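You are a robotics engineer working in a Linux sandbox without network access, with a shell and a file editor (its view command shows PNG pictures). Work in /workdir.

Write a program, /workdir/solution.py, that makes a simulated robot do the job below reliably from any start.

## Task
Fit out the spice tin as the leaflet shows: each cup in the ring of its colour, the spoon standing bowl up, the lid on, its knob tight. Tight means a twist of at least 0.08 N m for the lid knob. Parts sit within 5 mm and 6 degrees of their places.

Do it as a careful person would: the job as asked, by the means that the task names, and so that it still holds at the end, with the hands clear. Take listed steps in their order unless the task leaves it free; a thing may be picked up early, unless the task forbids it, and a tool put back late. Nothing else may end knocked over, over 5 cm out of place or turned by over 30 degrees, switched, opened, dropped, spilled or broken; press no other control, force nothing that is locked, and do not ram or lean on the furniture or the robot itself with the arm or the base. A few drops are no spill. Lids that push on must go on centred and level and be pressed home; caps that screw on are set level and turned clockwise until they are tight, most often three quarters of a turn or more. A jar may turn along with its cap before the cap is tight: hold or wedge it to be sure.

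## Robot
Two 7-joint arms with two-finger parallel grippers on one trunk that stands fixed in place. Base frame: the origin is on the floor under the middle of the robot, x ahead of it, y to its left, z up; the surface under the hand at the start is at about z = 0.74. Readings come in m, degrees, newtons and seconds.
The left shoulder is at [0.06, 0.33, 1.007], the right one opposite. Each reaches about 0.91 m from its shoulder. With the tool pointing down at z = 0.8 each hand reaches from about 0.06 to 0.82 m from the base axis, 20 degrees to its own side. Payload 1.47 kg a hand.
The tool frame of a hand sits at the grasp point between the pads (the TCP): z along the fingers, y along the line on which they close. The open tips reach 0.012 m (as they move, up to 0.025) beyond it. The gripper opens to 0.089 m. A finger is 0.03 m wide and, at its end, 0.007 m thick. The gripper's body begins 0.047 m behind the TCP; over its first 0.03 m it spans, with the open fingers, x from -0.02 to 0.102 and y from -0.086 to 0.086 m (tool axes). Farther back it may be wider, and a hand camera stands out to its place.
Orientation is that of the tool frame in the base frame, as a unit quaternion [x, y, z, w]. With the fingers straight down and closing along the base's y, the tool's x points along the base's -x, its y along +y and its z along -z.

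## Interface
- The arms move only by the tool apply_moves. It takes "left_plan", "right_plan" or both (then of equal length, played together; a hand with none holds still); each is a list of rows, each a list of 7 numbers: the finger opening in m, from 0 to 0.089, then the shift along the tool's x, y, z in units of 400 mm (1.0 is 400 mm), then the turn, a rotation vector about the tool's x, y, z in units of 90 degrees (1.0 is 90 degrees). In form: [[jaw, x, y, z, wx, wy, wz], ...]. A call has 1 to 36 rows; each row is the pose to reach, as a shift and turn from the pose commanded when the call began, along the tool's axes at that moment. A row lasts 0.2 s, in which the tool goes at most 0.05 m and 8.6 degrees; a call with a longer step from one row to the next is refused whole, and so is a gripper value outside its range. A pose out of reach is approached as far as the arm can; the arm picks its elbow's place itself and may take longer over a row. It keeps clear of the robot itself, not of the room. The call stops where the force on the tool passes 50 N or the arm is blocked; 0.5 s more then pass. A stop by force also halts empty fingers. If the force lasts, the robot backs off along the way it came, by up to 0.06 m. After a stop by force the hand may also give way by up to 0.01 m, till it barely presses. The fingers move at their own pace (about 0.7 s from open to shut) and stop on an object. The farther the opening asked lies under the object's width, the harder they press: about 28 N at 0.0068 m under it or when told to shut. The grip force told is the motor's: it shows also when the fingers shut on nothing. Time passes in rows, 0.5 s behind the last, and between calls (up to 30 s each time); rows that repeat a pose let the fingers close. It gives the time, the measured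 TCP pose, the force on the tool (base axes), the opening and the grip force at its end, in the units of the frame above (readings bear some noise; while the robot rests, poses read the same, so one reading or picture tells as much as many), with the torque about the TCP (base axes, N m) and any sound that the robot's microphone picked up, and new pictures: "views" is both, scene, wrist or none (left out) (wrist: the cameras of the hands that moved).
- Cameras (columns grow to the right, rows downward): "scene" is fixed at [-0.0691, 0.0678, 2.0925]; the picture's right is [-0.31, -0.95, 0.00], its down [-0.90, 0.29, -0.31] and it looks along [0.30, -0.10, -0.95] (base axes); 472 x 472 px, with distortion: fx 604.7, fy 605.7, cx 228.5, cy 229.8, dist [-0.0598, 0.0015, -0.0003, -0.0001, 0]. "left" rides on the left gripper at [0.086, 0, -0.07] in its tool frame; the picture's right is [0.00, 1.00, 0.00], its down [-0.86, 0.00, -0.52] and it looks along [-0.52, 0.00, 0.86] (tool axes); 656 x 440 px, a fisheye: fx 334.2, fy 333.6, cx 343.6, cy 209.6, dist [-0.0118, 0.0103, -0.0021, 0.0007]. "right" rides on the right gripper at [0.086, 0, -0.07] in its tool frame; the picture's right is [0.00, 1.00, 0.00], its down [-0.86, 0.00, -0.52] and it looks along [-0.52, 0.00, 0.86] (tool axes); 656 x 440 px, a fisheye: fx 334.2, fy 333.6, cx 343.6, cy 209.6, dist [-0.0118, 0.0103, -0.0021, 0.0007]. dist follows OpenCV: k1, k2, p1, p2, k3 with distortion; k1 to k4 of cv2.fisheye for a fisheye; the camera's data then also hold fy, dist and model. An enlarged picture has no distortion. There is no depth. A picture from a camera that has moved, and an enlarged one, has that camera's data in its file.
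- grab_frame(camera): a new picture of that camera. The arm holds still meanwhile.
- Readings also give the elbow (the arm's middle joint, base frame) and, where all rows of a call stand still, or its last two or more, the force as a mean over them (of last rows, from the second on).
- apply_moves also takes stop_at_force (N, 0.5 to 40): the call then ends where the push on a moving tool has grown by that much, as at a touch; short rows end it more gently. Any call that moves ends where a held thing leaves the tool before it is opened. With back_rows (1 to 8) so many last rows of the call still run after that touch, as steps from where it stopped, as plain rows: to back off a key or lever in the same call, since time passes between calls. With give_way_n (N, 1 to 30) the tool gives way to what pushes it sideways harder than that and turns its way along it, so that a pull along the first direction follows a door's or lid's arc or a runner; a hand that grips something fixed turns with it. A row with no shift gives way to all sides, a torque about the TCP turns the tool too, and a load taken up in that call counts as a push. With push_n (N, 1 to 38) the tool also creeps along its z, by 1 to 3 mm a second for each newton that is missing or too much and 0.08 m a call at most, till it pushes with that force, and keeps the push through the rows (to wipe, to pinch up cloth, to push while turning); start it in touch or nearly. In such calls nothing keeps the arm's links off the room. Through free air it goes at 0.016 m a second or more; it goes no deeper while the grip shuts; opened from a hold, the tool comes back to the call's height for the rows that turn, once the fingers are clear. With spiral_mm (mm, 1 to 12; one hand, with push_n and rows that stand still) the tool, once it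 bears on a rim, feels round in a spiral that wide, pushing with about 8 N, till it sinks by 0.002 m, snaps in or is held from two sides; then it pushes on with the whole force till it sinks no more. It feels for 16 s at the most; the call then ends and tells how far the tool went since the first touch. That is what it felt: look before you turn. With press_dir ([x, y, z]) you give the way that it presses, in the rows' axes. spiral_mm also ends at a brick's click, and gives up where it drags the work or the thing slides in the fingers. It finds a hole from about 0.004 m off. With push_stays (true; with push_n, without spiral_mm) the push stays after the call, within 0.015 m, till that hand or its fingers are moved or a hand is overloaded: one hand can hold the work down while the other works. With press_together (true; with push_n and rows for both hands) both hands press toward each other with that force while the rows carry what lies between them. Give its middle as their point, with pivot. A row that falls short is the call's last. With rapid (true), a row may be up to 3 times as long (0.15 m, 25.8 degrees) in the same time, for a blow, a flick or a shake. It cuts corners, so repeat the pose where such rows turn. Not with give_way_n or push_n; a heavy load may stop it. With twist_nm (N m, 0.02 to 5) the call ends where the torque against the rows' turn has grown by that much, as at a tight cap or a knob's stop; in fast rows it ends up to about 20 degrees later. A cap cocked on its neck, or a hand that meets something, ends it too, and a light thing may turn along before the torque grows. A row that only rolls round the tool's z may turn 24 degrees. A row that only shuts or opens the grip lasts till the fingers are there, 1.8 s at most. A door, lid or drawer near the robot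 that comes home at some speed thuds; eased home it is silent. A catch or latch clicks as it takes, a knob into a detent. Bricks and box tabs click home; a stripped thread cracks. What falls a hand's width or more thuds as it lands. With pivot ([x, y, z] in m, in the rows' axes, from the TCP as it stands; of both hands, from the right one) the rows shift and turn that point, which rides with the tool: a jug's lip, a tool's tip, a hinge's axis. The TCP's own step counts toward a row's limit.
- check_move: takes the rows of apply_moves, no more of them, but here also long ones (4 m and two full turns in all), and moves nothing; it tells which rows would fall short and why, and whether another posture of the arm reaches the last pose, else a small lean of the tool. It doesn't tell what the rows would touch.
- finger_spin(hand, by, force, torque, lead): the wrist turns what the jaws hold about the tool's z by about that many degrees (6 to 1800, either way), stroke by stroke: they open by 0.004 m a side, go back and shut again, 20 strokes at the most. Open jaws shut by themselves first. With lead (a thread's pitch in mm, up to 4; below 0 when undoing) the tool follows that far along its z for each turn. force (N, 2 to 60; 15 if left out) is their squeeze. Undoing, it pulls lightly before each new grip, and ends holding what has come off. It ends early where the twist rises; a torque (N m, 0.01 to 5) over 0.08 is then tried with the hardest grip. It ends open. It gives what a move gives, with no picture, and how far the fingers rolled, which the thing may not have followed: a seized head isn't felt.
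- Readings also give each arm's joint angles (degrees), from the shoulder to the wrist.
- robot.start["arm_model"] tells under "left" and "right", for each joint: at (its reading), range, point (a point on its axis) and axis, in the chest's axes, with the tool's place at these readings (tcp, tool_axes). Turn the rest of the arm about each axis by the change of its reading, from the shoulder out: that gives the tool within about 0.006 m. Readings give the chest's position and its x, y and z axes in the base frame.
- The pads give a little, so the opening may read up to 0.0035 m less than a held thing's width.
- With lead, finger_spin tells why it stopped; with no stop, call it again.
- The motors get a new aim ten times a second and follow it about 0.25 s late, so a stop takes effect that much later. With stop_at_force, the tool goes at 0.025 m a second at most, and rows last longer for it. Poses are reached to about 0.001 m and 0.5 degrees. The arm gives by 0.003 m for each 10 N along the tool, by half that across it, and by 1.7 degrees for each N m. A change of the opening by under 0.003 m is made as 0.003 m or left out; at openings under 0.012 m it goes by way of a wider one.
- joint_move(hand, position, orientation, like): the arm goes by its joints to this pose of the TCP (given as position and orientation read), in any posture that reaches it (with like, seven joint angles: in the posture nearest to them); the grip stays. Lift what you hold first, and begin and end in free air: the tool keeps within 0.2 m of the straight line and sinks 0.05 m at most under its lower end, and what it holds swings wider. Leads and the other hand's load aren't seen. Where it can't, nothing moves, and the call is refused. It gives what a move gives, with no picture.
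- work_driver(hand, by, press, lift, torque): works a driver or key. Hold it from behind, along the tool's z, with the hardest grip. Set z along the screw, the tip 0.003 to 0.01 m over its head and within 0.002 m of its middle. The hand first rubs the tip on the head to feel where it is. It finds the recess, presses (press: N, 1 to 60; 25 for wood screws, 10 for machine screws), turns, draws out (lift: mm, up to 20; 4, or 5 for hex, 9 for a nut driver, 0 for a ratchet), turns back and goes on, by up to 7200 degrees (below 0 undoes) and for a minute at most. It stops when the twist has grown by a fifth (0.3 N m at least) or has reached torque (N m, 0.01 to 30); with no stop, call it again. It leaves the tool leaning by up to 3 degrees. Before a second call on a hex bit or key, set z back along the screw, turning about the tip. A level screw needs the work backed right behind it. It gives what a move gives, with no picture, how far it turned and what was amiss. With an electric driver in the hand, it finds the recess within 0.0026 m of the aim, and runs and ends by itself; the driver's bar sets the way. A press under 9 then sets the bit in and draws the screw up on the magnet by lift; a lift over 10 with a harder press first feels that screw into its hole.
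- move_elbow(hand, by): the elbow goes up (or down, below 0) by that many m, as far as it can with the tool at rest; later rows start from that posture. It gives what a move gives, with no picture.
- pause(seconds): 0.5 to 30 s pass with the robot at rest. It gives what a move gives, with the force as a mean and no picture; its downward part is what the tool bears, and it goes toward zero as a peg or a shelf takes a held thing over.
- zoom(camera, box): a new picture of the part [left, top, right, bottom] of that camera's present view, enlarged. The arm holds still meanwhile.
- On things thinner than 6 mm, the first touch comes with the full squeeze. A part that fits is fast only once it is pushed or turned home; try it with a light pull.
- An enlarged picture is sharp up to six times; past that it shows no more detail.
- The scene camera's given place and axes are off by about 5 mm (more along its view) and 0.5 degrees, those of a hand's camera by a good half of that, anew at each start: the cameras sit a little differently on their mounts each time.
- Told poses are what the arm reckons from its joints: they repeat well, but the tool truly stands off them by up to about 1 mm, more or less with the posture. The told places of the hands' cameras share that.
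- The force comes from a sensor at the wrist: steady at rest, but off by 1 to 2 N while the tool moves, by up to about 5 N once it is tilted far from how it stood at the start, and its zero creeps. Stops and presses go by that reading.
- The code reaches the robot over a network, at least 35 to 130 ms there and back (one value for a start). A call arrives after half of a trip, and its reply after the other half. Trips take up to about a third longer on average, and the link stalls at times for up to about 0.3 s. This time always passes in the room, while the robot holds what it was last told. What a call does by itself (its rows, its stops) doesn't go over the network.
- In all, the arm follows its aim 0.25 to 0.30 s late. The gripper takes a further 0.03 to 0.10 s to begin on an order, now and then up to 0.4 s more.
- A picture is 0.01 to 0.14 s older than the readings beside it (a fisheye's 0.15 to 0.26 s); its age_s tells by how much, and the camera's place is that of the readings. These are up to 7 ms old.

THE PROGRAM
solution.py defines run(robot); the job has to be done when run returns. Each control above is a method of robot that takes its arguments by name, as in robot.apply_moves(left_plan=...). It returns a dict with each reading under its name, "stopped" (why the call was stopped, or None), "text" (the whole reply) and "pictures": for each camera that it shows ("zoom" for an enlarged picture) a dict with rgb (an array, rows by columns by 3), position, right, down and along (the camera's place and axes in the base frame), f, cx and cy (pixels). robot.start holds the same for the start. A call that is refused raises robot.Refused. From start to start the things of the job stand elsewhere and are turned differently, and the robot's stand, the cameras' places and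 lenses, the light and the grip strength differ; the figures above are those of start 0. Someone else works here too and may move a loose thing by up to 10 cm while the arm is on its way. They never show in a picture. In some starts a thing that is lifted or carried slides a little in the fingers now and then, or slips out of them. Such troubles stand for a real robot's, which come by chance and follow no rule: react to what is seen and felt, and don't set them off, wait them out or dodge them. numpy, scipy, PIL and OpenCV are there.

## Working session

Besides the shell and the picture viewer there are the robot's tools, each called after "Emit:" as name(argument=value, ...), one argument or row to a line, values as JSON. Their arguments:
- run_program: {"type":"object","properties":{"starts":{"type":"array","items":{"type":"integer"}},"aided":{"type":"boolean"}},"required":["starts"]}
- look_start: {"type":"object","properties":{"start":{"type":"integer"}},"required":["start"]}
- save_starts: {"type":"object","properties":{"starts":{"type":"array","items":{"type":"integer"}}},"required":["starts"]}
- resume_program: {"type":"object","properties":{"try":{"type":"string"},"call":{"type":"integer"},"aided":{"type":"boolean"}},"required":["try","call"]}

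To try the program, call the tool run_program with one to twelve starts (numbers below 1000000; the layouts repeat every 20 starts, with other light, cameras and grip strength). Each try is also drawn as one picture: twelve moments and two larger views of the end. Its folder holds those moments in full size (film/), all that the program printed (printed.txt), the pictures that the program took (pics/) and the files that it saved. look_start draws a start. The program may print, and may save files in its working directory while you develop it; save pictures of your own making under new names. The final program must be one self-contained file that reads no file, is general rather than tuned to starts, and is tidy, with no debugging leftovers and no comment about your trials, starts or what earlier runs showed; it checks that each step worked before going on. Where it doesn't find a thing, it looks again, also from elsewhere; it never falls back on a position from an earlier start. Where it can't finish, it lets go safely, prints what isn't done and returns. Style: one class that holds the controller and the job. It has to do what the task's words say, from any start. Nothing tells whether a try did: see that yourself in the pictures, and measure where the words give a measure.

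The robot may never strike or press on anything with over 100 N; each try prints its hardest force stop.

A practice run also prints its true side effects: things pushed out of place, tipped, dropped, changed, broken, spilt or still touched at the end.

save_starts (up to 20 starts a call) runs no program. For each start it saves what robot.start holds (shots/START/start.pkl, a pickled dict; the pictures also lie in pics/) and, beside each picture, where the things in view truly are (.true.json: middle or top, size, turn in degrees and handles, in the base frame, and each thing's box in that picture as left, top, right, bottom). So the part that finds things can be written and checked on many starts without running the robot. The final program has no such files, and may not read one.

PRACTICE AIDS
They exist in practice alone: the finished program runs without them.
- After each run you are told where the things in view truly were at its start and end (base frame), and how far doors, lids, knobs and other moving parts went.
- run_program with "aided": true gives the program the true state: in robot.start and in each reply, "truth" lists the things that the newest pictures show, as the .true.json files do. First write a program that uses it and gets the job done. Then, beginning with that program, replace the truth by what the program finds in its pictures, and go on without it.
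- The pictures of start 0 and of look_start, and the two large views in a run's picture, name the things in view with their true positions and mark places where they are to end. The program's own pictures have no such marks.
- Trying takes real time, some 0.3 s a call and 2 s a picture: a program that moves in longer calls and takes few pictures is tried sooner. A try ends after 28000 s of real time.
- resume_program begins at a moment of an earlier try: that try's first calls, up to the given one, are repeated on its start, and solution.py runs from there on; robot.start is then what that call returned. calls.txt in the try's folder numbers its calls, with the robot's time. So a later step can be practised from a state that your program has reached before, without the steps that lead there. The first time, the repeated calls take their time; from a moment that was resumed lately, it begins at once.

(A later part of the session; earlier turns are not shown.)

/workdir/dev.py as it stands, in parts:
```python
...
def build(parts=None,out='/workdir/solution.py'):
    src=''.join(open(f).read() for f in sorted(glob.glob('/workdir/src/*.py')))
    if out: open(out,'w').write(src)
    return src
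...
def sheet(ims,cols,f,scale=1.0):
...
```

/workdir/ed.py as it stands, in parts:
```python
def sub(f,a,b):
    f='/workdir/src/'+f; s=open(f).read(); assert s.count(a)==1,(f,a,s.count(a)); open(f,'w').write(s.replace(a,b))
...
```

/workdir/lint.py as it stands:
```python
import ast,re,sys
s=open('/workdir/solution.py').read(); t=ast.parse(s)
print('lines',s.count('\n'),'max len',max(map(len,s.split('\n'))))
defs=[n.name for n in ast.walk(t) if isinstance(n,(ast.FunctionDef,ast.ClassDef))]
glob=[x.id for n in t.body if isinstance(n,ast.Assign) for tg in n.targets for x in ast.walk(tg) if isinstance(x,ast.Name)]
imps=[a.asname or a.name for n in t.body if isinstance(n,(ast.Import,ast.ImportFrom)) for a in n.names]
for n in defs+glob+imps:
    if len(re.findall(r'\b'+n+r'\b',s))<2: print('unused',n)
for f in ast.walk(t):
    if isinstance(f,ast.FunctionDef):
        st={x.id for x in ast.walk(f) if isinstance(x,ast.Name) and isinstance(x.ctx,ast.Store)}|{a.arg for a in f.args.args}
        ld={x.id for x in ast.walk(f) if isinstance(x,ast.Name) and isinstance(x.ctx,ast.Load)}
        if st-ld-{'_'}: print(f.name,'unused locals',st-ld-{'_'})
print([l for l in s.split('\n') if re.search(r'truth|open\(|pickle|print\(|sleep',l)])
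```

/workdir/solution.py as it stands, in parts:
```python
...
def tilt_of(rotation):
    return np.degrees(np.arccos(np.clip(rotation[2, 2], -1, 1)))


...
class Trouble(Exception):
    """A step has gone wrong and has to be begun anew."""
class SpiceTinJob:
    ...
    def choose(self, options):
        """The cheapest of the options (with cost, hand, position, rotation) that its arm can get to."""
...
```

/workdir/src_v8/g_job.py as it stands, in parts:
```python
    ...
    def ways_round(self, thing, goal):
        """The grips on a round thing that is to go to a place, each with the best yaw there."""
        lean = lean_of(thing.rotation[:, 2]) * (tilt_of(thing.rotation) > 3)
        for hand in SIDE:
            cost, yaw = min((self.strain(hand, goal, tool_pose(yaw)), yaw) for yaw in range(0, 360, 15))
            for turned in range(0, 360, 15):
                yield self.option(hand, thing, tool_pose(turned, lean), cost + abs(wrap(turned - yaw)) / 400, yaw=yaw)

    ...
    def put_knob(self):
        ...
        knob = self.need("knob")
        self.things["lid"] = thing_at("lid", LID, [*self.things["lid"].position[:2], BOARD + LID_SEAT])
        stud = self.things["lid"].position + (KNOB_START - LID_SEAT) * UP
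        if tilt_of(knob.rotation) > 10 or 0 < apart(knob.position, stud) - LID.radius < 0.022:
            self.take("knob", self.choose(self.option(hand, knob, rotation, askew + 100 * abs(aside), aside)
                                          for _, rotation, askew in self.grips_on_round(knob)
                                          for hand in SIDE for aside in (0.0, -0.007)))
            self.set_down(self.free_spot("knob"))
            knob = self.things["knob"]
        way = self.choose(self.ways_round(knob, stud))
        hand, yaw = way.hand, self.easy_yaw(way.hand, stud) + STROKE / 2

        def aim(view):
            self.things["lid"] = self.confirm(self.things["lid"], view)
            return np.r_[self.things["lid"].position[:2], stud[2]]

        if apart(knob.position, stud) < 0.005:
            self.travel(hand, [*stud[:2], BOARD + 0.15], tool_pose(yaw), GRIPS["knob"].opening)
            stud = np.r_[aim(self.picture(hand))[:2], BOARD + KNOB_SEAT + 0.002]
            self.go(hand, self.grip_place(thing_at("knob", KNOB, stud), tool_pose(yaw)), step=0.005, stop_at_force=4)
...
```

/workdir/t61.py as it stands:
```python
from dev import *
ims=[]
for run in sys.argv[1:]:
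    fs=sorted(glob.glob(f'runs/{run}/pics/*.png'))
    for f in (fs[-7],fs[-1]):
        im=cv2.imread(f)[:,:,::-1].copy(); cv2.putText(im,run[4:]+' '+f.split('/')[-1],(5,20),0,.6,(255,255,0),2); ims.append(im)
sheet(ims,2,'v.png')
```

Emit:
run_program(
  starts=[464,465,466,467,468,469,470,471,472,473,474,475],
)

```text
start 464: the program ran to its end; ended at 516 s after 329 calls; force stops 0; side effects: none; picture: runs/055_start464/film.png
truly, at the start (base frame, m): cup frame middle [0.456, 0.23, 0.757], turned -90.0 degrees; turmeric cup middle [0.257, -0.191, 0.771], turned -124.0 degrees; chilli cup middle [0.294, 0.078, 0.771], turned -90.0 degrees; cardamom cup middle [0.256, -0.293, 0.771], turned -146.0 degrees; salt cup middle [0.242, 0.327, 0.769], turned -56.0 degrees; peppercorn cup middle [0.294, -0.01, 0.771], turned -90.0 degrees; masala cup middle [0.273, 0.163, 0.771], turned 57.0 degrees; clove cup middle [0.294, -0.098, 0.771], turned -90.0 degrees; spice spoon middle [0.361, -0.135, 0.777], turned -90.0 degrees; spice tin lid middle [0.456, -0.255, 0.763], turned -90.0 degrees; lid knob middle [0.361, 0.118, 0.763], turned -90.0 degrees; spice tin middle [0.456, -0.01, 0.78], turned -90.0 degrees; spice board middle [0.406, -0.01, 0.751], turned -90.0 degrees; yellow napkin middle [0.576, 0.515, 0.756], its own corners [[0.616, 0.55, 0.741], [0.66, 0.447, 0.75], [0.582, 0.386, 0.741], [0.443, 0.623, 0.741]], 34% lying open; spice tin leaflet middle [0.755, -0.029, 0.873], turned -87.0 degrees
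truly, at the end (base frame, m): cup frame middle [0.457, -0.009, 0.76], turned -90.0 degrees; turmeric cup middle [0.457, -0.009, 0.774], turned -154.0 degrees; chilli cup middle [0.509, -0.038, 0.774], turned -61.0 degrees; cardamom cup middle [0.51, 0.021, 0.774], turned -146.0 degrees; salt cup middle [0.457, 0.051, 0.774], turned -144.0 degrees; peppercorn cup middle [0.404, 0.021, 0.774], turned -90.0 degrees; masala cup middle [0.405, -0.039, 0.774], turned 27.0 degrees; clove cup middle [0.457, -0.068, 0.774], turned -104.0 degrees; spice spoon middle [0.42, -0.075, 0.78], turned -91.0 degrees; spice tin lid middle [0.458, -0.009, 0.813], turned -88.0 degrees; lid knob middle [0.458, -0.009, 0.829], turned 100.0 degrees; yellow napkin middle [0.576, 0.515, 0.756], its own corners [[0.616, 0.55, 0.741], [0.66, 0.447, 0.75], [0.582, 0.386, 0.741], [0.443, 0.623, 0.741]], 34% lying open
The spice tin is fitted out.

start 465: the program ran to its end; ended at 461 s after 287 calls; force stops 0; side effects: none; picture: runs/055_start465/film.png
truly, at the start (base frame, m): cup frame middle [0.456, 0.08, 0.757], turned -90.0 degrees; turmeric cup middle [0.277, -0.41, 0.771], turned 151.0 degrees; chilli cup middle [0.241, -0.042, 0.769], turned 22.0 degrees; cardamom cup middle [0.313, -0.508, 0.771], turned -103.0 degrees; salt cup middle [0.303, 0.189, 0.771], turned -28.0 degrees; peppercorn cup middle [0.294, -0.16, 0.771], turned -90.0 degrees; masala cup middle [0.292, 0.072, 0.771], turned 71.0 degrees; clove cup middle [0.272, -0.321, 0.771], turned -63.0 degrees; spice spoon middle [0.361, -0.285, 0.777], turned -90.0 degrees; spice tin lid middle [0.456, -0.405, 0.763], turned -90.0 degrees; lid knob middle [0.317, -0.021, 0.763], turned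 0.0 degrees; spice tin middle [0.456, -0.16, 0.78], turned -90.0 degrees; spice board middle [0.406, -0.16, 0.751], turned -90.0 degrees; spice tin leaflet middle [0.693, -0.181, 0.873], turned -85.0 degrees
truly, at the end (base frame, m): cup frame middle [0.457, -0.159, 0.76], turned -90.0 degrees; turmeric cup middle [0.457, -0.16, 0.774], turned 153.0 degrees; chilli cup middle [0.509, -0.188, 0.774], turned 79.0 degrees; cardamom cup middle [0.509, -0.129, 0.774], turned -104.0 degrees; salt cup middle [0.457, -0.098, 0.774], turned -29.0 degrees; peppercorn cup middle [0.405, -0.13, 0.774], turned -90.0 degrees; masala cup middle [0.404, -0.189, 0.774], turned 72.0 degrees; clove cup middle [0.457, -0.219, 0.774], turned -64.0 degrees; spice spoon middle [0.419, -0.225, 0.78], turned -90.0 degrees; spice tin lid middle [0.458, -0.159, 0.813], turned -88.0 degrees; lid knob middle [0.458, -0.159, 0.829], turned -170.0 degrees; yellow napkin middle [0.576, 0.365, 0.756], its own corners [[0.616, 0.4, 0.741], [0.66, 0.297, 0.75], [0.582, 0.236, 0.741], [0.443, 0.473, 0.741]], 34% lying open
The spice tin is fitted out.

start 466: the program ran to its end; ended at 554 s after 328 calls; force stops 0; side effects: none; picture: runs/055_start466/film.png
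truly, at the start (base frame, m): cup frame middle [0.456, 0.23, 0.757], turned -90.0 degrees; turmeric cup middle [0.294, -0.186, 0.771], turned -90.0 degrees; chilli cup middle [0.294, 0.078, 0.771], turned -90.0 degrees; cardamom cup middle [0.314, -0.298, 0.771], turned 88.0 degrees; salt cup middle [0.306, 0.241, 0.771], turned 77.0 degrees; peppercorn cup middle [0.282, -0.019, 0.771], turned -123.0 degrees; masala cup middle [0.294, 0.166, 0.771], turned -90.0 degrees; clove cup middle [0.294, -0.098, 0.771], turned -90.0 degrees; spice spoon middle [0.361, -0.135, 0.777], turned -90.0 degrees; spice tin lid middle [0.456, -0.255, 0.763], turned -90.0 degrees; lid knob middle [0.286, 0.311, 0.763], turned -18.0 degrees; spice tin middle [0.456, -0.01, 0.78], turned -90.0 degrees; spice board middle [0.406, -0.01, 0.751], turned -90.0 degrees; spice tin leaflet middle [0.719, -0.056, 0.873], turned -89.0 degrees; yellow napkin middle [0.576, 0.515, 0.756], its own corners [[0.617, 0.55, 0.741], [0.66, 0.447, 0.75], [0.583, 0.386, 0.741], [0.444, 0.622, 0.741]], 34% lying open
truly, at the end (base frame, m): cup frame middle [0.456, -0.01, 0.76], turned -90.0 degrees; turmeric cup middle [0.457, -0.011, 0.774], turned -89.0 degrees; chilli cup middle [0.507, -0.041, 0.774], turned -91.0 degrees; cardamom cup middle [0.508, 0.02, 0.774], turned 88.0 degrees; salt cup middle [0.457, 0.051, 0.774], turned 77.0 degrees; peppercorn cup middle [0.404, 0.02, 0.774], turned -124.0 degrees; masala cup middle [0.404, -0.04, 0.774], turned -105.0 degrees; clove cup middle [0.456, -0.071, 0.774], turned -90.0 degrees; spice spoon middle [0.418, -0.076, 0.78], turned -90.0 degrees; spice tin lid middle [0.458, -0.01, 0.813], turned -89.0 degrees; lid knob middle [0.458, -0.01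, 0.829], turned 153.0 degrees; yellow napkin middle [0.576, 0.515, 0.756], its own corners [[0.617, 0.55, 0.741], [0.66, 0.447, 0.75], [0.583, 0.386, 0.741], [0.444, 0.622, 0.741]], 34% lying open
Step 'lid': the right arm was stopped: stopped in row 2 (right hand): the held thing left the tool; the commanded pose is now the measured one.
The spice tin is fitted out.

start 467: the program ran to its end; ended at 475 s after 293 calls; force stops 0; side effects: none; picture: runs/055_start467/film.png
truly, at the start (base frame, m): cup frame middle [0.578, 0.157, 0.757], turned 87.0 degrees; turmeric cup middle [0.414, -0.329, 0.771], turned 122.0 degrees; chilli cup middle [0.444, -0.022, 0.771], turned -90.0 degrees; cardamom cup middle [0.439, -0.443, 0.771], turned 105.0 degrees; salt cup middle [0.417, 0.191, 0.771], turned 140.0 degrees; peppercorn cup middle [0.409, -0.112, 0.771], turned 162.0 degrees; masala cup middle [0.425, 0.071, 0.771], turned -11.0 degrees; clove cup middle [0.406, -0.208, 0.771], turned -149.0 degrees; spice spoon middle [0.511, -0.235, 0.777], turned -90.0 degrees; spice tin lid middle [0.606, -0.355, 0.763], turned -90.0 degrees; lid knob middle [0.511, 0.018, 0.763], turned -90.0 degrees; spice board middle [0.556, -0.11, 0.751], turned -90.0 degrees; spice tin middle [0.606, -0.11, 0.78], turned -90.0 degrees
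truly, at the end (base frame, m): cup frame middle [0.607, -0.109, 0.76], turned -90.0 degrees; turmeric cup middle [0.607, -0.109, 0.774], turned 121.0 degrees; chilli cup middle [0.658, -0.139, 0.774], turned -75.0 degrees; cardamom cup middle [0.659, -0.079, 0.774], turned 104.0 degrees; salt cup middle [0.607, -0.048, 0.774], turned 139.0 degrees; peppercorn cup middle [0.555, -0.08, 0.774], turned 162.0 degrees; masala cup middle [0.555, -0.138, 0.774], turned -12.0 degrees; clove cup middle [0.607, -0.168, 0.774], turned -150.0 degrees; spice spoon middle [0.57, -0.175, 0.78], turned -90.0 degrees; spice tin lid middle [0.608, -0.109, 0.813], turned -87.0 degrees; lid knob middle [0.608, -0.109, 0.829], turned 100.0 degrees
The spice tin is fitted out.

start 468: the program ran to its end; ended at 485 s after 287 calls; force stops 0; side effects: none; picture: runs/055_start468/film.png
truly, at the start (base frame, m): cup frame middle [0.506, 0.23, 0.757], turned -90.0 degrees; turmeric cup middle [0.314, -0.19, 0.771], turned 178.0 degrees; chilli cup middle [0.344, 0.078, 0.771], turned -90.0 degrees; cardamom cup middle [0.365, -0.257, 0.771], turned -178.0 degrees; salt cup middle [0.357, 0.279, 0.771], turned 35.0 degrees; peppercorn cup middle [0.344, -0.01, 0.771], turned -90.0 degrees; masala cup middle [0.313, 0.157, 0.771], turned 107.0 degrees; clove cup middle [0.325, -0.109, 0.771], turned 126.0 degrees; spice spoon middle [0.411, -0.135, 0.777], turned -90.0 degrees; spice tin lid middle [0.506, -0.255, 0.763], turned -90.0 degrees; lid knob middle [0.411, 0.118, 0.763], turned -90.0 degrees; spice tin middle [0.506, -0.01, 0.78], turned -90.0 degrees; spice board middle [0.456, -0.01, 0.751], turned -90.0 degrees; spice tin leaflet middle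 [0.761, 0.116, 0.873], turned -97.0 degrees; yellow napkin middle [0.626, 0.515, 0.756], its own corners [[0.667, 0.55, 0.741], [0.71, 0.447, 0.75], [0.633, 0.386, 0.741], [0.494, 0.622, 0.741]], 34% lying open
truly, at the end (base frame, m): cup frame middle [0.507, -0.01, 0.76], turned -90.0 degrees; turmeric cup middle [0.507, -0.011, 0.774], turned 178.0 degrees; chilli cup middle [0.558, -0.04, 0.774], turned -60.0 degrees; cardamom cup middle [0.56, 0.021, 0.774], turned -178.0 degrees; salt cup middle [0.506, 0.05, 0.774], turned 35.0 degrees; peppercorn cup middle [0.454, 0.02, 0.774], turned -95.0 degrees; masala cup middle [0.455, -0.04, 0.774], turned 61.0 degrees; clove cup middle [0.507, -0.069, 0.774], turned 126.0 degrees; spice spoon middle [0.47, -0.076, 0.78], turned -90.0 degrees; spice tin lid middle [0.508, -0.011, 0.813], turned -88.0 degrees; lid knob middle [0.508, -0.011, 0.829], turned 55.0 degrees; yellow napkin middle [0.626, 0.515, 0.756], its own corners [[0.667, 0.55, 0.741], [0.71, 0.447, 0.75], [0.633, 0.386, 0.741], [0.494, 0.622, 0.741]], 34% lying open
The spice tin is fitted out.

start 469: the program ran to its end; ended at 713 s after 407 calls; force stops 0; side effects: none; picture: runs/055_start469/film.png
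truly, at the start (base frame, m): cup frame middle [0.506, 0.23, 0.757], turned -90.0 degrees; turmeric cup middle [0.344, -0.186, 0.771], turned -90.0 degrees; chilli cup middle [0.338, 0.063, 0.771], turned 93.0 degrees; cardamom cup middle [0.329, -0.309, 0.771], turned -180.0 degrees; salt cup middle [0.374, 0.264, 0.771], turned 73.0 degrees; peppercorn cup middle [0.347, -0.024, 0.771], turned -102.0 degrees; masala cup middle [0.291, 0.231, 0.769], turned 7.0 degrees; clove cup middle [0.344, -0.098, 0.771], turned -90.0 degrees; spice spoon middle [0.411, -0.135, 0.777], turned -90.0 degrees; spice tin lid middle [0.506, -0.255, 0.763], turned -90.0 degrees; lid knob middle [0.411, 0.118, 0.763], turned -90.0 degrees; spice tin middle [0.506, -0.01, 0.78], turned -90.0 degrees; spice board middle [0.456, -0.01, 0.751], turned -90.0 degrees; yellow napkin middle [0.626, 0.515, 0.756], its own corners [[0.667, 0.55, 0.741], [0.71, 0.447, 0.75], [0.633, 0.386, 0.741], [0.494, 0.622, 0.741]], 34% lying open; spice tin leaflet middle [0.758, 0.036, 0.873], turned -99.0 degrees
truly, at the end (base frame, m): cup frame middle [0.506, -0.009, 0.76], turned -90.0 degrees; turmeric cup middle [0.506, -0.01, 0.774], turned -90.0 degrees; chilli cup middle [0.556, -0.039, 0.774], turned 108.0 degrees; cardamom cup middle [0.558, 0.021, 0.774], turned -179.0 degrees; salt cup middle [0.506, 0.05, 0.774], turned 75.0 degrees; peppercorn cup middle [0.453, 0.021, 0.774], turned -105.0 degrees; masala cup middle [0.454, -0.04, 0.774], turned -43.0 degrees; clove cup middle [0.506, -0.069, 0.774], turned -104.0 degrees; spice spoon middle [0.468, -0.075, 0.78], turned -90.0 degrees; spice tin lid middle [0.508, -0.011, 0.813], turned -89.0 degrees; lid knob middle [0.508,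 -0.011, 0.829], turned 53.0 degrees; yellow napkin middle [0.626, 0.515, 0.756], its own corners [[0.667, 0.55, 0.741], [0.71, 0.447, 0.75], [0.633, 0.386, 0.741], [0.494, 0.622, 0.741]], 34% lying open
Step 'white': the left arm was stopped: stopped in row 6 (left hand): the held thing left the tool; the commanded pose is now the measured one.
Step 'lid': the right arm was stopped: stopped in row 2 (right hand): the held thing left the tool; the commanded pose is now the measured one.
Step 'lid': the right arm was stopped: stopped in row 2 (right hand): the held thing left the tool; the commanded pose is now the measured one.
The spice tin is fitted out.

start 470: the program ran to its end; ended at 473 s after 286 calls; force stops 0; side effects: none; picture: runs/055_start470/film.png
truly, at the start (base frame, m): cup frame middle [0.555, 0.154, 0.757], turned 92.0 degrees; turmeric cup middle [0.37, -0.297, 0.771], turned -91.0 degrees; chilli cup middle [0.365, -0.026, 0.771], turned -92.0 degrees; cardamom cup middle [0.385, -0.394, 0.771], turned 31.0 degrees; salt cup middle [0.393, 0.168, 0.771], turned 31.0 degrees; peppercorn cup middle [0.394, -0.11, 0.771], turned -90.0 degrees; masala cup middle [0.357, 0.059, 0.771], turned -15.0 degrees; clove cup middle [0.394, -0.198, 0.771], turned -90.0 degrees; spice spoon middle [0.461, -0.235, 0.777], turned -90.0 degrees; spice tin lid middle [0.556, -0.355, 0.763], turned -90.0 degrees; lid knob middle [0.461, 0.018, 0.763], turned -90.0 degrees; spice tin middle [0.556, -0.11, 0.78], turned -90.0 degrees; spice board middle [0.506, -0.11, 0.751], turned -90.0 degrees; yellow napkin middle [0.676, 0.415, 0.756], its own corners [[0.716, 0.45, 0.741], [0.76, 0.347, 0.75], [0.682, 0.286, 0.741], [0.543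, 0.523, 0.741]], 34% lying open
truly, at the end (base frame, m): cup frame middle [0.557, -0.109, 0.76], turned -90.0 degrees; turmeric cup middle [0.557, -0.109, 0.774], turned -91.0 degrees; chilli cup middle [0.608, -0.139, 0.774], turned -92.0 degrees; cardamom cup middle [0.61, -0.08, 0.774], turned 32.0 degrees; salt cup middle [0.556, -0.049, 0.774], turned 31.0 degrees; peppercorn cup middle [0.505, -0.079, 0.774], turned -89.0 degrees; masala cup middle [0.504, -0.14, 0.774], turned -45.0 degrees; clove cup middle [0.557, -0.169, 0.774], turned -105.0 degrees; spice spoon middle [0.518, -0.175, 0.78], turned -90.0 degrees; spice tin lid middle [0.558, -0.109, 0.813], turned -89.0 degrees; lid knob middle [0.558, -0.109, 0.829], turned 100.0 degrees
The spice tin is fitted out.

start 471: the program ran to its end; ended at 509 s after 291 calls; force stops 0; side effects: none; picture: runs/055_start471/film.png
truly, at the start (base frame, m): cup frame middle [0.556, 0.18, 0.757], turned -90.0 degrees; turmeric cup middle [0.394, -0.236, 0.771], turned -90.0 degrees; chilli cup middle [0.352, 0.074, 0.771], turned -104.0 degrees; cardamom cup middle [0.411, -0.338, 0.771], turned 116.0 degrees; salt cup middle [0.393, 0.275, 0.771], turned -15.0 degrees; peppercorn cup middle [0.364, -0.048, 0.771], turned -60.0 degrees; masala cup middle [0.432, 0.183, 0.771], turned 96.0 degrees; clove cup middle [0.362, -0.155, 0.771], turned 46.0 degrees; spice spoon middle [0.461, -0.185, 0.777], turned -90.0 degrees; spice tin lid middle [0.556, -0.305, 0.763], turned -90.0 degrees; lid knob middle [0.461, 0.068, 0.763], turned -90.0 degrees; spice board middle [0.506, -0.06, 0.751], turned -90.0 degrees; spice tin middle [0.556, -0.06, 0.78], turned -90.0 degrees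; yellow napkin middle [0.676, 0.465, 0.756], its own corners [[0.717, 0.5, 0.741], [0.76, 0.397, 0.75], [0.683, 0.336, 0.741], [0.544, 0.572, 0.741]], 34% lying open
truly, at the end (base frame, m): cup frame middle [0.557, -0.059, 0.76], turned -90.0 degrees; turmeric cup middle [0.557, -0.06, 0.774], turned -90.0 degrees; chilli cup middle [0.608, -0.089, 0.774], turned -105.0 degrees; salt cup middle [0.556, 0.002, 0.774], turned -15.0 degrees; peppercorn cup middle [0.505, -0.03, 0.774], turned -60.0 degrees; masala cup middle [0.505, -0.09, 0.774], turned 96.0 degrees; clove cup middle [0.557, -0.119, 0.774], turned 46.0 degrees; spice spoon middle [0.519, -0.125, 0.78], turned -90.0 degrees; spice tin lid middle [0.558, -0.059, 0.813], turned -88.0 degrees; lid knob middle [0.558, -0.059, 0.829], turned 113.0 degrees
The spice tin is fitted out.

start 472: the program ran to its end; ended at 633 s after 361 calls; force stops 0; side effects: none; picture: runs/055_start472/film.png
truly, at the start (base frame, m): cup frame middle [0.606, 0.23, 0.757], turned -90.0 degrees; turmeric cup middle [0.39, -0.213, 0.769], turned -68.0 degrees; chilli cup middle [0.428, 0.101, 0.771], turned -6.0 degrees; cardamom cup middle [0.42, -0.322, 0.771], turned -38.0 degrees; salt cup middle [0.43, 0.331, 0.771], turned 162.0 degrees; peppercorn cup middle [0.452, 0.018, 0.771], turned 27.0 degrees; masala cup middle [0.444, 0.166, 0.771], turned -90.0 degrees; clove cup middle [0.444, -0.098, 0.771], turned -90.0 degrees; spice spoon middle [0.511, -0.135, 0.777], turned -90.0 degrees; spice tin lid middle [0.606, -0.255, 0.763], turned -90.0 degrees; lid knob middle [0.511, 0.118, 0.763], turned -90.0 degrees; spice board middle [0.556, -0.01, 0.751], turned -90.0 degrees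; spice tin middle [0.606, -0.01, 0.78], turned -90.0 degrees; yellow napkin middle [0.726, 0.515, 0.756], its own corners [[0.767, 0.55, 0.741], [0.81, 0.447, 0.75], [0.733, 0.386, 0.741], [0.594, 0.622, 0.741]], 34% lying open
truly, at the end (base frame, m): cup frame middle [0.607, -0.011, 0.76], turned -90.0 degrees; turmeric cup middle [0.607, -0.011, 0.774], turned -68.0 degrees; chilli cup middle [0.658, -0.04, 0.774], turned 40.0 degrees; cardamom cup middle [0.66, 0.02, 0.774], turned -39.0 degrees; salt cup middle [0.607, 0.05, 0.774], turned 164.0 degrees; peppercorn cup middle [0.556, 0.019, 0.774], turned 27.0 degrees; masala cup middle [0.554, -0.04, 0.774], turned -121.0 degrees; clove cup middle [0.607, -0.07, 0.774], turned -105.0 degrees; spice spoon middle [0.568, -0.077, 0.78], turned -90.0 degrees; spice tin lid middle [0.608, -0.011, 0.813], turned -90.0 degrees; lid knob middle [0.608, -0.011, 0.829], turned 59.0 degrees
Step 'red': the right arm was stopped: stopped in row 5 (right hand): the held thing left the tool; the commanded pose is now the measured one.
Step 'red': red is not where it should be.
The spice tin is fitted out.

start 473: the program ran to its end; ended at 556 s after 329 calls; force stops 0; side effects: none; picture: runs/055_start473/film.png
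truly, at the start (base frame, m): cup frame middle [0.556, 0.28, 0.757], turned -90.0 degrees; turmeric cup middle [0.394, -0.136, 0.771], turned -90.0 degrees; chilli cup middle [0.394, 0.128, 0.771], turned -90.0 degrees; cardamom cup middle [0.373, -0.219, 0.771], turned 147.0 degrees; salt cup middle [0.373, 0.33, 0.771], turned -18.0 degrees; peppercorn cup middle [0.394, 0.04, 0.771], turned -90.0 degrees; masala cup middle [0.382, 0.242, 0.771], turned -156.0 degrees; clove cup middle [0.394, -0.048, 0.771], turned -90.0 degrees; spice spoon middle [0.461, -0.085, 0.777], turned -90.0 degrees; spice tin lid middle [0.552, -0.234, 0.763], turned -94.0 degrees; lid knob middle [0.461, 0.168, 0.763], turned -90.0 degrees; spice tin middle [0.556, 0.04, 0.78], turned -90.0 degrees; spice board middle [0.506, 0.04, 0.751], turned -90.0 degrees; spice tin leaflet middle [0.827, 0.02, 0.873], turned -76.0 degrees
truly, at the end (base frame, m): cup frame middle [0.558, 0.04, 0.76], turned -90.0 degrees; turmeric cup middle [0.557, 0.04, 0.774], turned -91.0 degrees; chilli cup middle [0.609, 0.01, 0.774], turned -67.0 degrees; cardamom cup middle [0.61, 0.071, 0.774], turned 147.0 degrees; salt cup middle [0.557, 0.101, 0.774], turned -17.0 degrees; peppercorn cup middle [0.506, 0.07, 0.774], turned -90.0 degrees; masala cup middle [0.505, 0.01, 0.774], turned -156.0 degrees; clove cup middle [0.557, -0.019, 0.774], turned -105.0 degrees; spice spoon middle [0.52, -0.025, 0.78], turned -90.0 degrees; spice tin lid middle [0.558, 0.04, 0.813], turned -93.0 degrees; lid knob middle [0.558, 0.04, 0.829], turned 67.0 degrees
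Step 'spoon': the right arm was stopped: stopped in row 4 (right hand): the held thing left the tool; the commanded pose is now the measured one.
The spice tin is fitted out.

start 474: the program ran to its end; ended at 546 s after 323 calls; force stops 0; side effects: none; picture: runs/055_start474/film.png
truly, at the start (base frame, m): cup frame middle [0.556, 0.18, 0.757], turned -90.0 degrees; turmeric cup middle [0.383, -0.402, 0.771], turned -102.0 degrees; chilli cup middle [0.361, 0.198, 0.771], turned -83.0 degrees; cardamom cup middle [0.394, -0.324, 0.771], turned -90.0 degrees; salt cup middle [0.39, 0.281, 0.771], turned -149.0 degrees; peppercorn cup middle [0.394, -0.06, 0.771], turned -90.0 degrees; masala cup middle [0.363, 0.125, 0.771], turned 24.0 degrees; clove cup middle [0.379, -0.221, 0.771], turned 86.0 degrees; spice spoon middle [0.461, -0.185, 0.777], turned -90.0 degrees; spice tin lid middle [0.556, -0.305, 0.763], turned -90.0 degrees; lid knob middle [0.461, 0.068, 0.763], turned -90.0 degrees; spice tin middle [0.556, -0.06, 0.78], turned -90.0 degrees; spice board middle [0.506, -0.06, 0.751], turned -90.0 degrees; yellow napkin middle [0.676, 0.465, 0.756], its own corners [[0.716, 0.5, 0.741], [0.76, 0.397, 0.75], [0.682, 0.336, 0.741], [0.543, 0.573, 0.741]], 34% lying open
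truly, at the end (base frame, m): cup frame middle [0.557, -0.059, 0.76], turned -89.0 degrees; turmeric cup middle [0.558, -0.059, 0.774], turned -103.0 degrees; chilli cup middle [0.609, -0.088, 0.774], turned -82.0 degrees; cardamom cup middle [0.61, -0.029, 0.774], turned -89.0 degrees; salt cup middle [0.557, 0.001, 0.774], turned -149.0 degrees; peppercorn cup middle [0.505, -0.03, 0.774], turned -90.0 degrees; masala cup middle [0.505, -0.09, 0.774], turned 11.0 degrees; clove cup middle [0.557, -0.118, 0.774], turned 86.0 degrees; spice spoon middle [0.52, -0.125, 0.78], turned -90.0 degrees; spice tin lid middle [0.558, -0.059, 0.813], turned -90.0 degrees; lid knob middle [0.558, -0.059, 0.829], turned 104.0 degrees
Step 'frame': frame is not where it should be.
The spice tin is fitted out.

start 475: the program ran to its end; ended at 834 s after 478 calls; force stops 0; side effects: none; picture: runs/055_start475/film.png
truly, at the start (base frame, m): cup frame middle [0.506, 0.13, 0.757], turned -90.0 degrees; turmeric cup middle [0.344, -0.286, 0.771], turned -90.0 degrees; chilli cup middle [0.327, -0.033, 0.771], turned 52.0 degrees; cardamom cup middle [0.29, -0.379, 0.768], turned 25.0 degrees; salt cup middle [0.306, 0.208, 0.771], turned 171.0 degrees; peppercorn cup middle [0.344, -0.11, 0.771], turned -90.0 degrees; masala cup middle [0.292, 0.068, 0.769], turned 102.0 degrees; clove cup middle [0.326, -0.192, 0.771], turned 42.0 degrees; spice spoon middle [0.411, -0.235, 0.777], turned -90.0 degrees; spice tin lid middle [0.506, -0.355, 0.763], turned -90.0 degrees; lid knob middle [0.375, 0.08, 0.763], turned 110.0 degrees; spice tin middle [0.506, -0.11, 0.78], turned -90.0 degrees; spice board middle [0.456, -0.11, 0.751], turned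 -90.0 degrees; spice tin leaflet middle [0.817, -0.191, 0.873], turned -103.0 degrees; yellow napkin middle [0.626, 0.415, 0.756], its own corners [[0.667, 0.45, 0.741], [0.71, 0.347, 0.75], [0.633, 0.286, 0.741], [0.494, 0.522, 0.741]], 34% lying open
truly, at the end (base frame, m): cup frame middle [0.507, -0.109, 0.76], turned -89.0 degrees; turmeric cup middle [0.507, -0.109, 0.774], turned -91.0 degrees; chilli cup middle [0.558, -0.138, 0.774], turned 72.0 degrees; cardamom cup middle [0.559, -0.079, 0.774], turned -82.0 degrees; salt cup middle [0.507, -0.048, 0.774], turned 171.0 degrees; peppercorn cup middle [0.454, -0.081, 0.774], turned -90.0 degrees; masala cup middle [0.456, -0.14, 0.774], turned 105.0 degrees; clove cup middle [0.507, -0.17, 0.774], turned 42.0 degrees; spice spoon middle [0.47, -0.175, 0.78], turned -91.0 degrees; spice tin lid middle [0.507, -0.109, 0.813], turned -87.0 degrees; lid knob middle [0.507, -0.109, 0.829], turned 63.0 degrees; yellow napkin middle [0.626, 0.415, 0.756], its own corners [[0.667, 0.45, 0.741], [0.71, 0.347, 0.75], [0.633, 0.286, 0.741], [0.494, 0.522, 0.741]], 34% lying open
Step 'frame': the left arm was stopped: stopped in row 12 (left hand): the held thing left the tool; the commanded pose is now the measured one.
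Step 'red': the right arm was stopped: stopped in row 4 (right hand): the held thing left the tool; the commanded pose is now the measured one.
Step 'knob': the right arm was stopped: stopped in row 10 (right hand): the held thing left the tool; the commanded pose is now the measured one.
Step 'knob': no arm gets to it.
The spice tin is fitted out.
```

```bash
cd /workdir; python3 t61.py 055_start471 055_start475; awk '$2>560' runs/055_start475/calls.txt | awk '{print $2,$4}' | uniq -c -f1 | tr '\n' ';' | tr -s ' ' | cut -c1-3000; ls runs/055_start475/pics/*.png | tail -50 | xargs -n1 basename | tr '\n' ' '
```

```text
 1 560.2 apply_moves; 1 560.3 grab_frame; 9 561.3 apply_moves; 1 582.4 joint_move; 9 582.5 check_move; 1 585.8 apply_moves; 1 585.9 grab_frame; 1 588.7 apply_moves; 1 588.7 grab_frame; 1 591.1 apply_moves; 1 591.2 grab_frame; 1 593.8 apply_moves; 1 593.9 grab_frame; 1 596.3 apply_moves; 1 596.3 grab_frame; 2 598.5 apply_moves; 1 601.5 grab_frame; 1 604.4 apply_moves; 1 604.4 grab_frame; 1 606.8 apply_moves; 1 606.9 grab_frame; 1 609.5 apply_moves; 1 609.5 grab_frame; 1 612.0 apply_moves; 1 612.0 grab_frame; 1 623.0 apply_moves; 1 623.0 grab_frame; 1 627.8 apply_moves; 1 627.9 grab_frame; 1 632.7 apply_moves; 1 632.7 grab_frame; 2 656.4 apply_moves; 1 660.8 joint_move; 1 660.8 check_move; 6 664.8 apply_moves; 1 675.4 check_move; 1 680.1 apply_moves; 1 680.2 grab_frame; 9 681.2 apply_moves; 1 697.7 check_move; 1 702.5 apply_moves; 1 702.5 grab_frame; 1 706.0 apply_moves; 1 706.0 grab_frame; 1 708.4 apply_moves; 1 708.5 grab_frame; 5 709.9 apply_moves; 1 720.7 grab_frame; 51 721.7 apply_moves; 1 829.0 grab_frame; 1 832.4 apply_moves; 1 834.0 joint_move;
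269_right.png 274_right.png 281_right.png 284_zoom.png 285_right.png 287_zoom.png 297_right.png 304_zoom.png 310_right.png 312_right.png 314_right.png 316_right.png 321_right.png 329_right.png 332_right.png 334_right.png 336_right.png 346_left.png 348_left.png 350_left.png 352_left.png 354_left.png 357_right.png 359_right.png 362_right.png 364_right.png 366_right.png 368_right.png 370_right.png 373_right.png 386_right.png 408_left.png 410_left.png 412_left.png 414_left.png 416_left.png 420_right.png 422_right.png 424_right.png 426_right.png 428_right.png 430_right.png 432_right.png 434_right.png 448_left.png 461_right.png 463_right.png 465_right.png 471_right.png 526_right.png 
```

View /workdir/v.png

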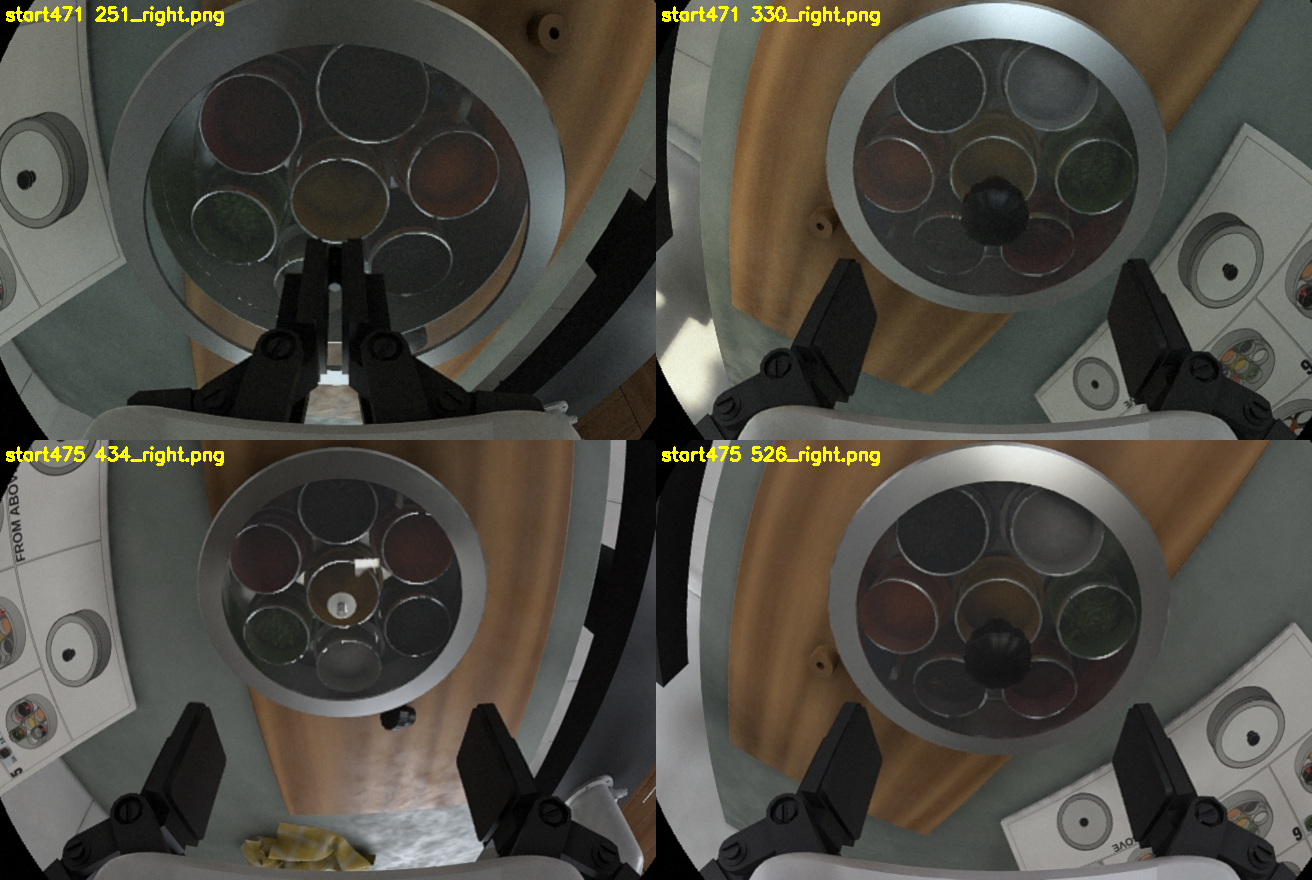

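```bash
cd /workdir && python3 - <<'EOF'
from dev import *
ims=[]
for n in ['336_right','368_right','373_right','386_right','430_right','432_right','448_left','461_right','465_right']:
    im=cv2.imread(f'runs/055_start475/pics/{n}.png')[:,:,::-1].copy(); im=np.clip(im*1.4,0,255).astype('u1'); cv2.putText(im,n,(5,20),0,.7,(255,255,0),2); ims.append(im)
sheet(ims,3,'v.png',0.72)
EOF
```

```text
(no output)
```

View /workdir/v.png

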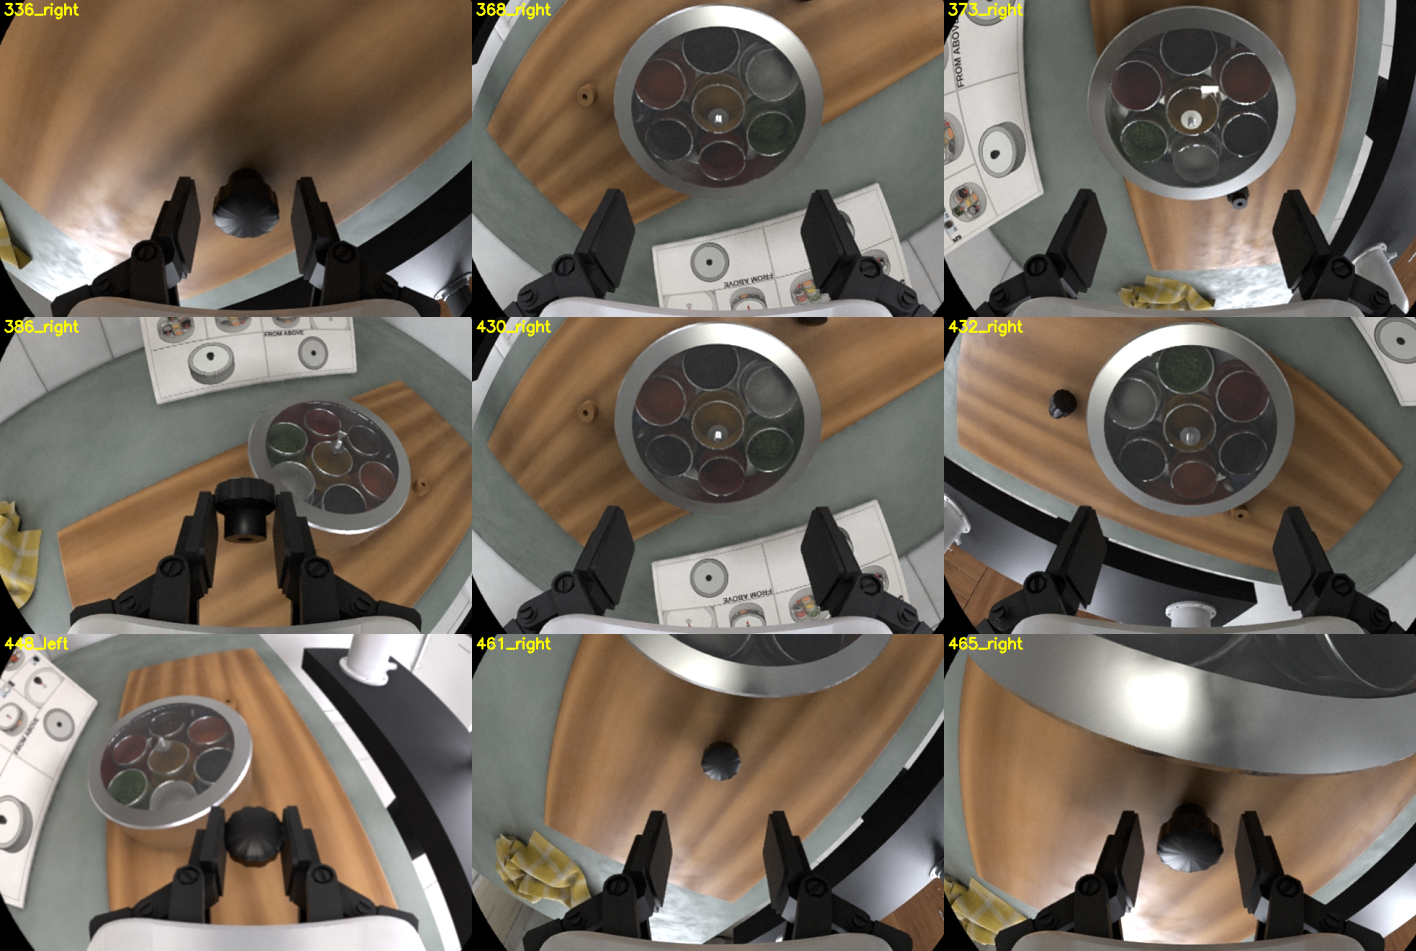

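```bash
cd /workdir && python3 - <<'EOF'
from ed import *
sub('g_job.py','''            knob = self.things["knob"]
        way = self.choose(self.ways_round(knob, stud))''','''            knob = self.things["knob"]
            if tilt_of(knob.rotation) > 10:
                raise Trouble("it has been turned, but doesn't stand upright yet")
        way = self.choose(self.ways_round(knob, stud))''')
EOF
python3 -c "from dev import *; build()" && python3 lint.py && python3 -c "import solution" && diff final_v8.py solution.py; cp solution.py final_v9.py; cp -r src src_v9
```

```text
lines 1499 max len 119
unused __init__
['                print(f"Step \'{name}\': {trouble}.")', '                print(f"While withdrawing: {trouble}.")', '        print("Not done: " + ", ".join(missing) if missing else "The spice tin is fitted out.")']
1403a1404,1405
>             if tilt_of(knob.rotation) > 10:
>                 raise Trouble("it has been turned, but doesn't stand upright yet")
```

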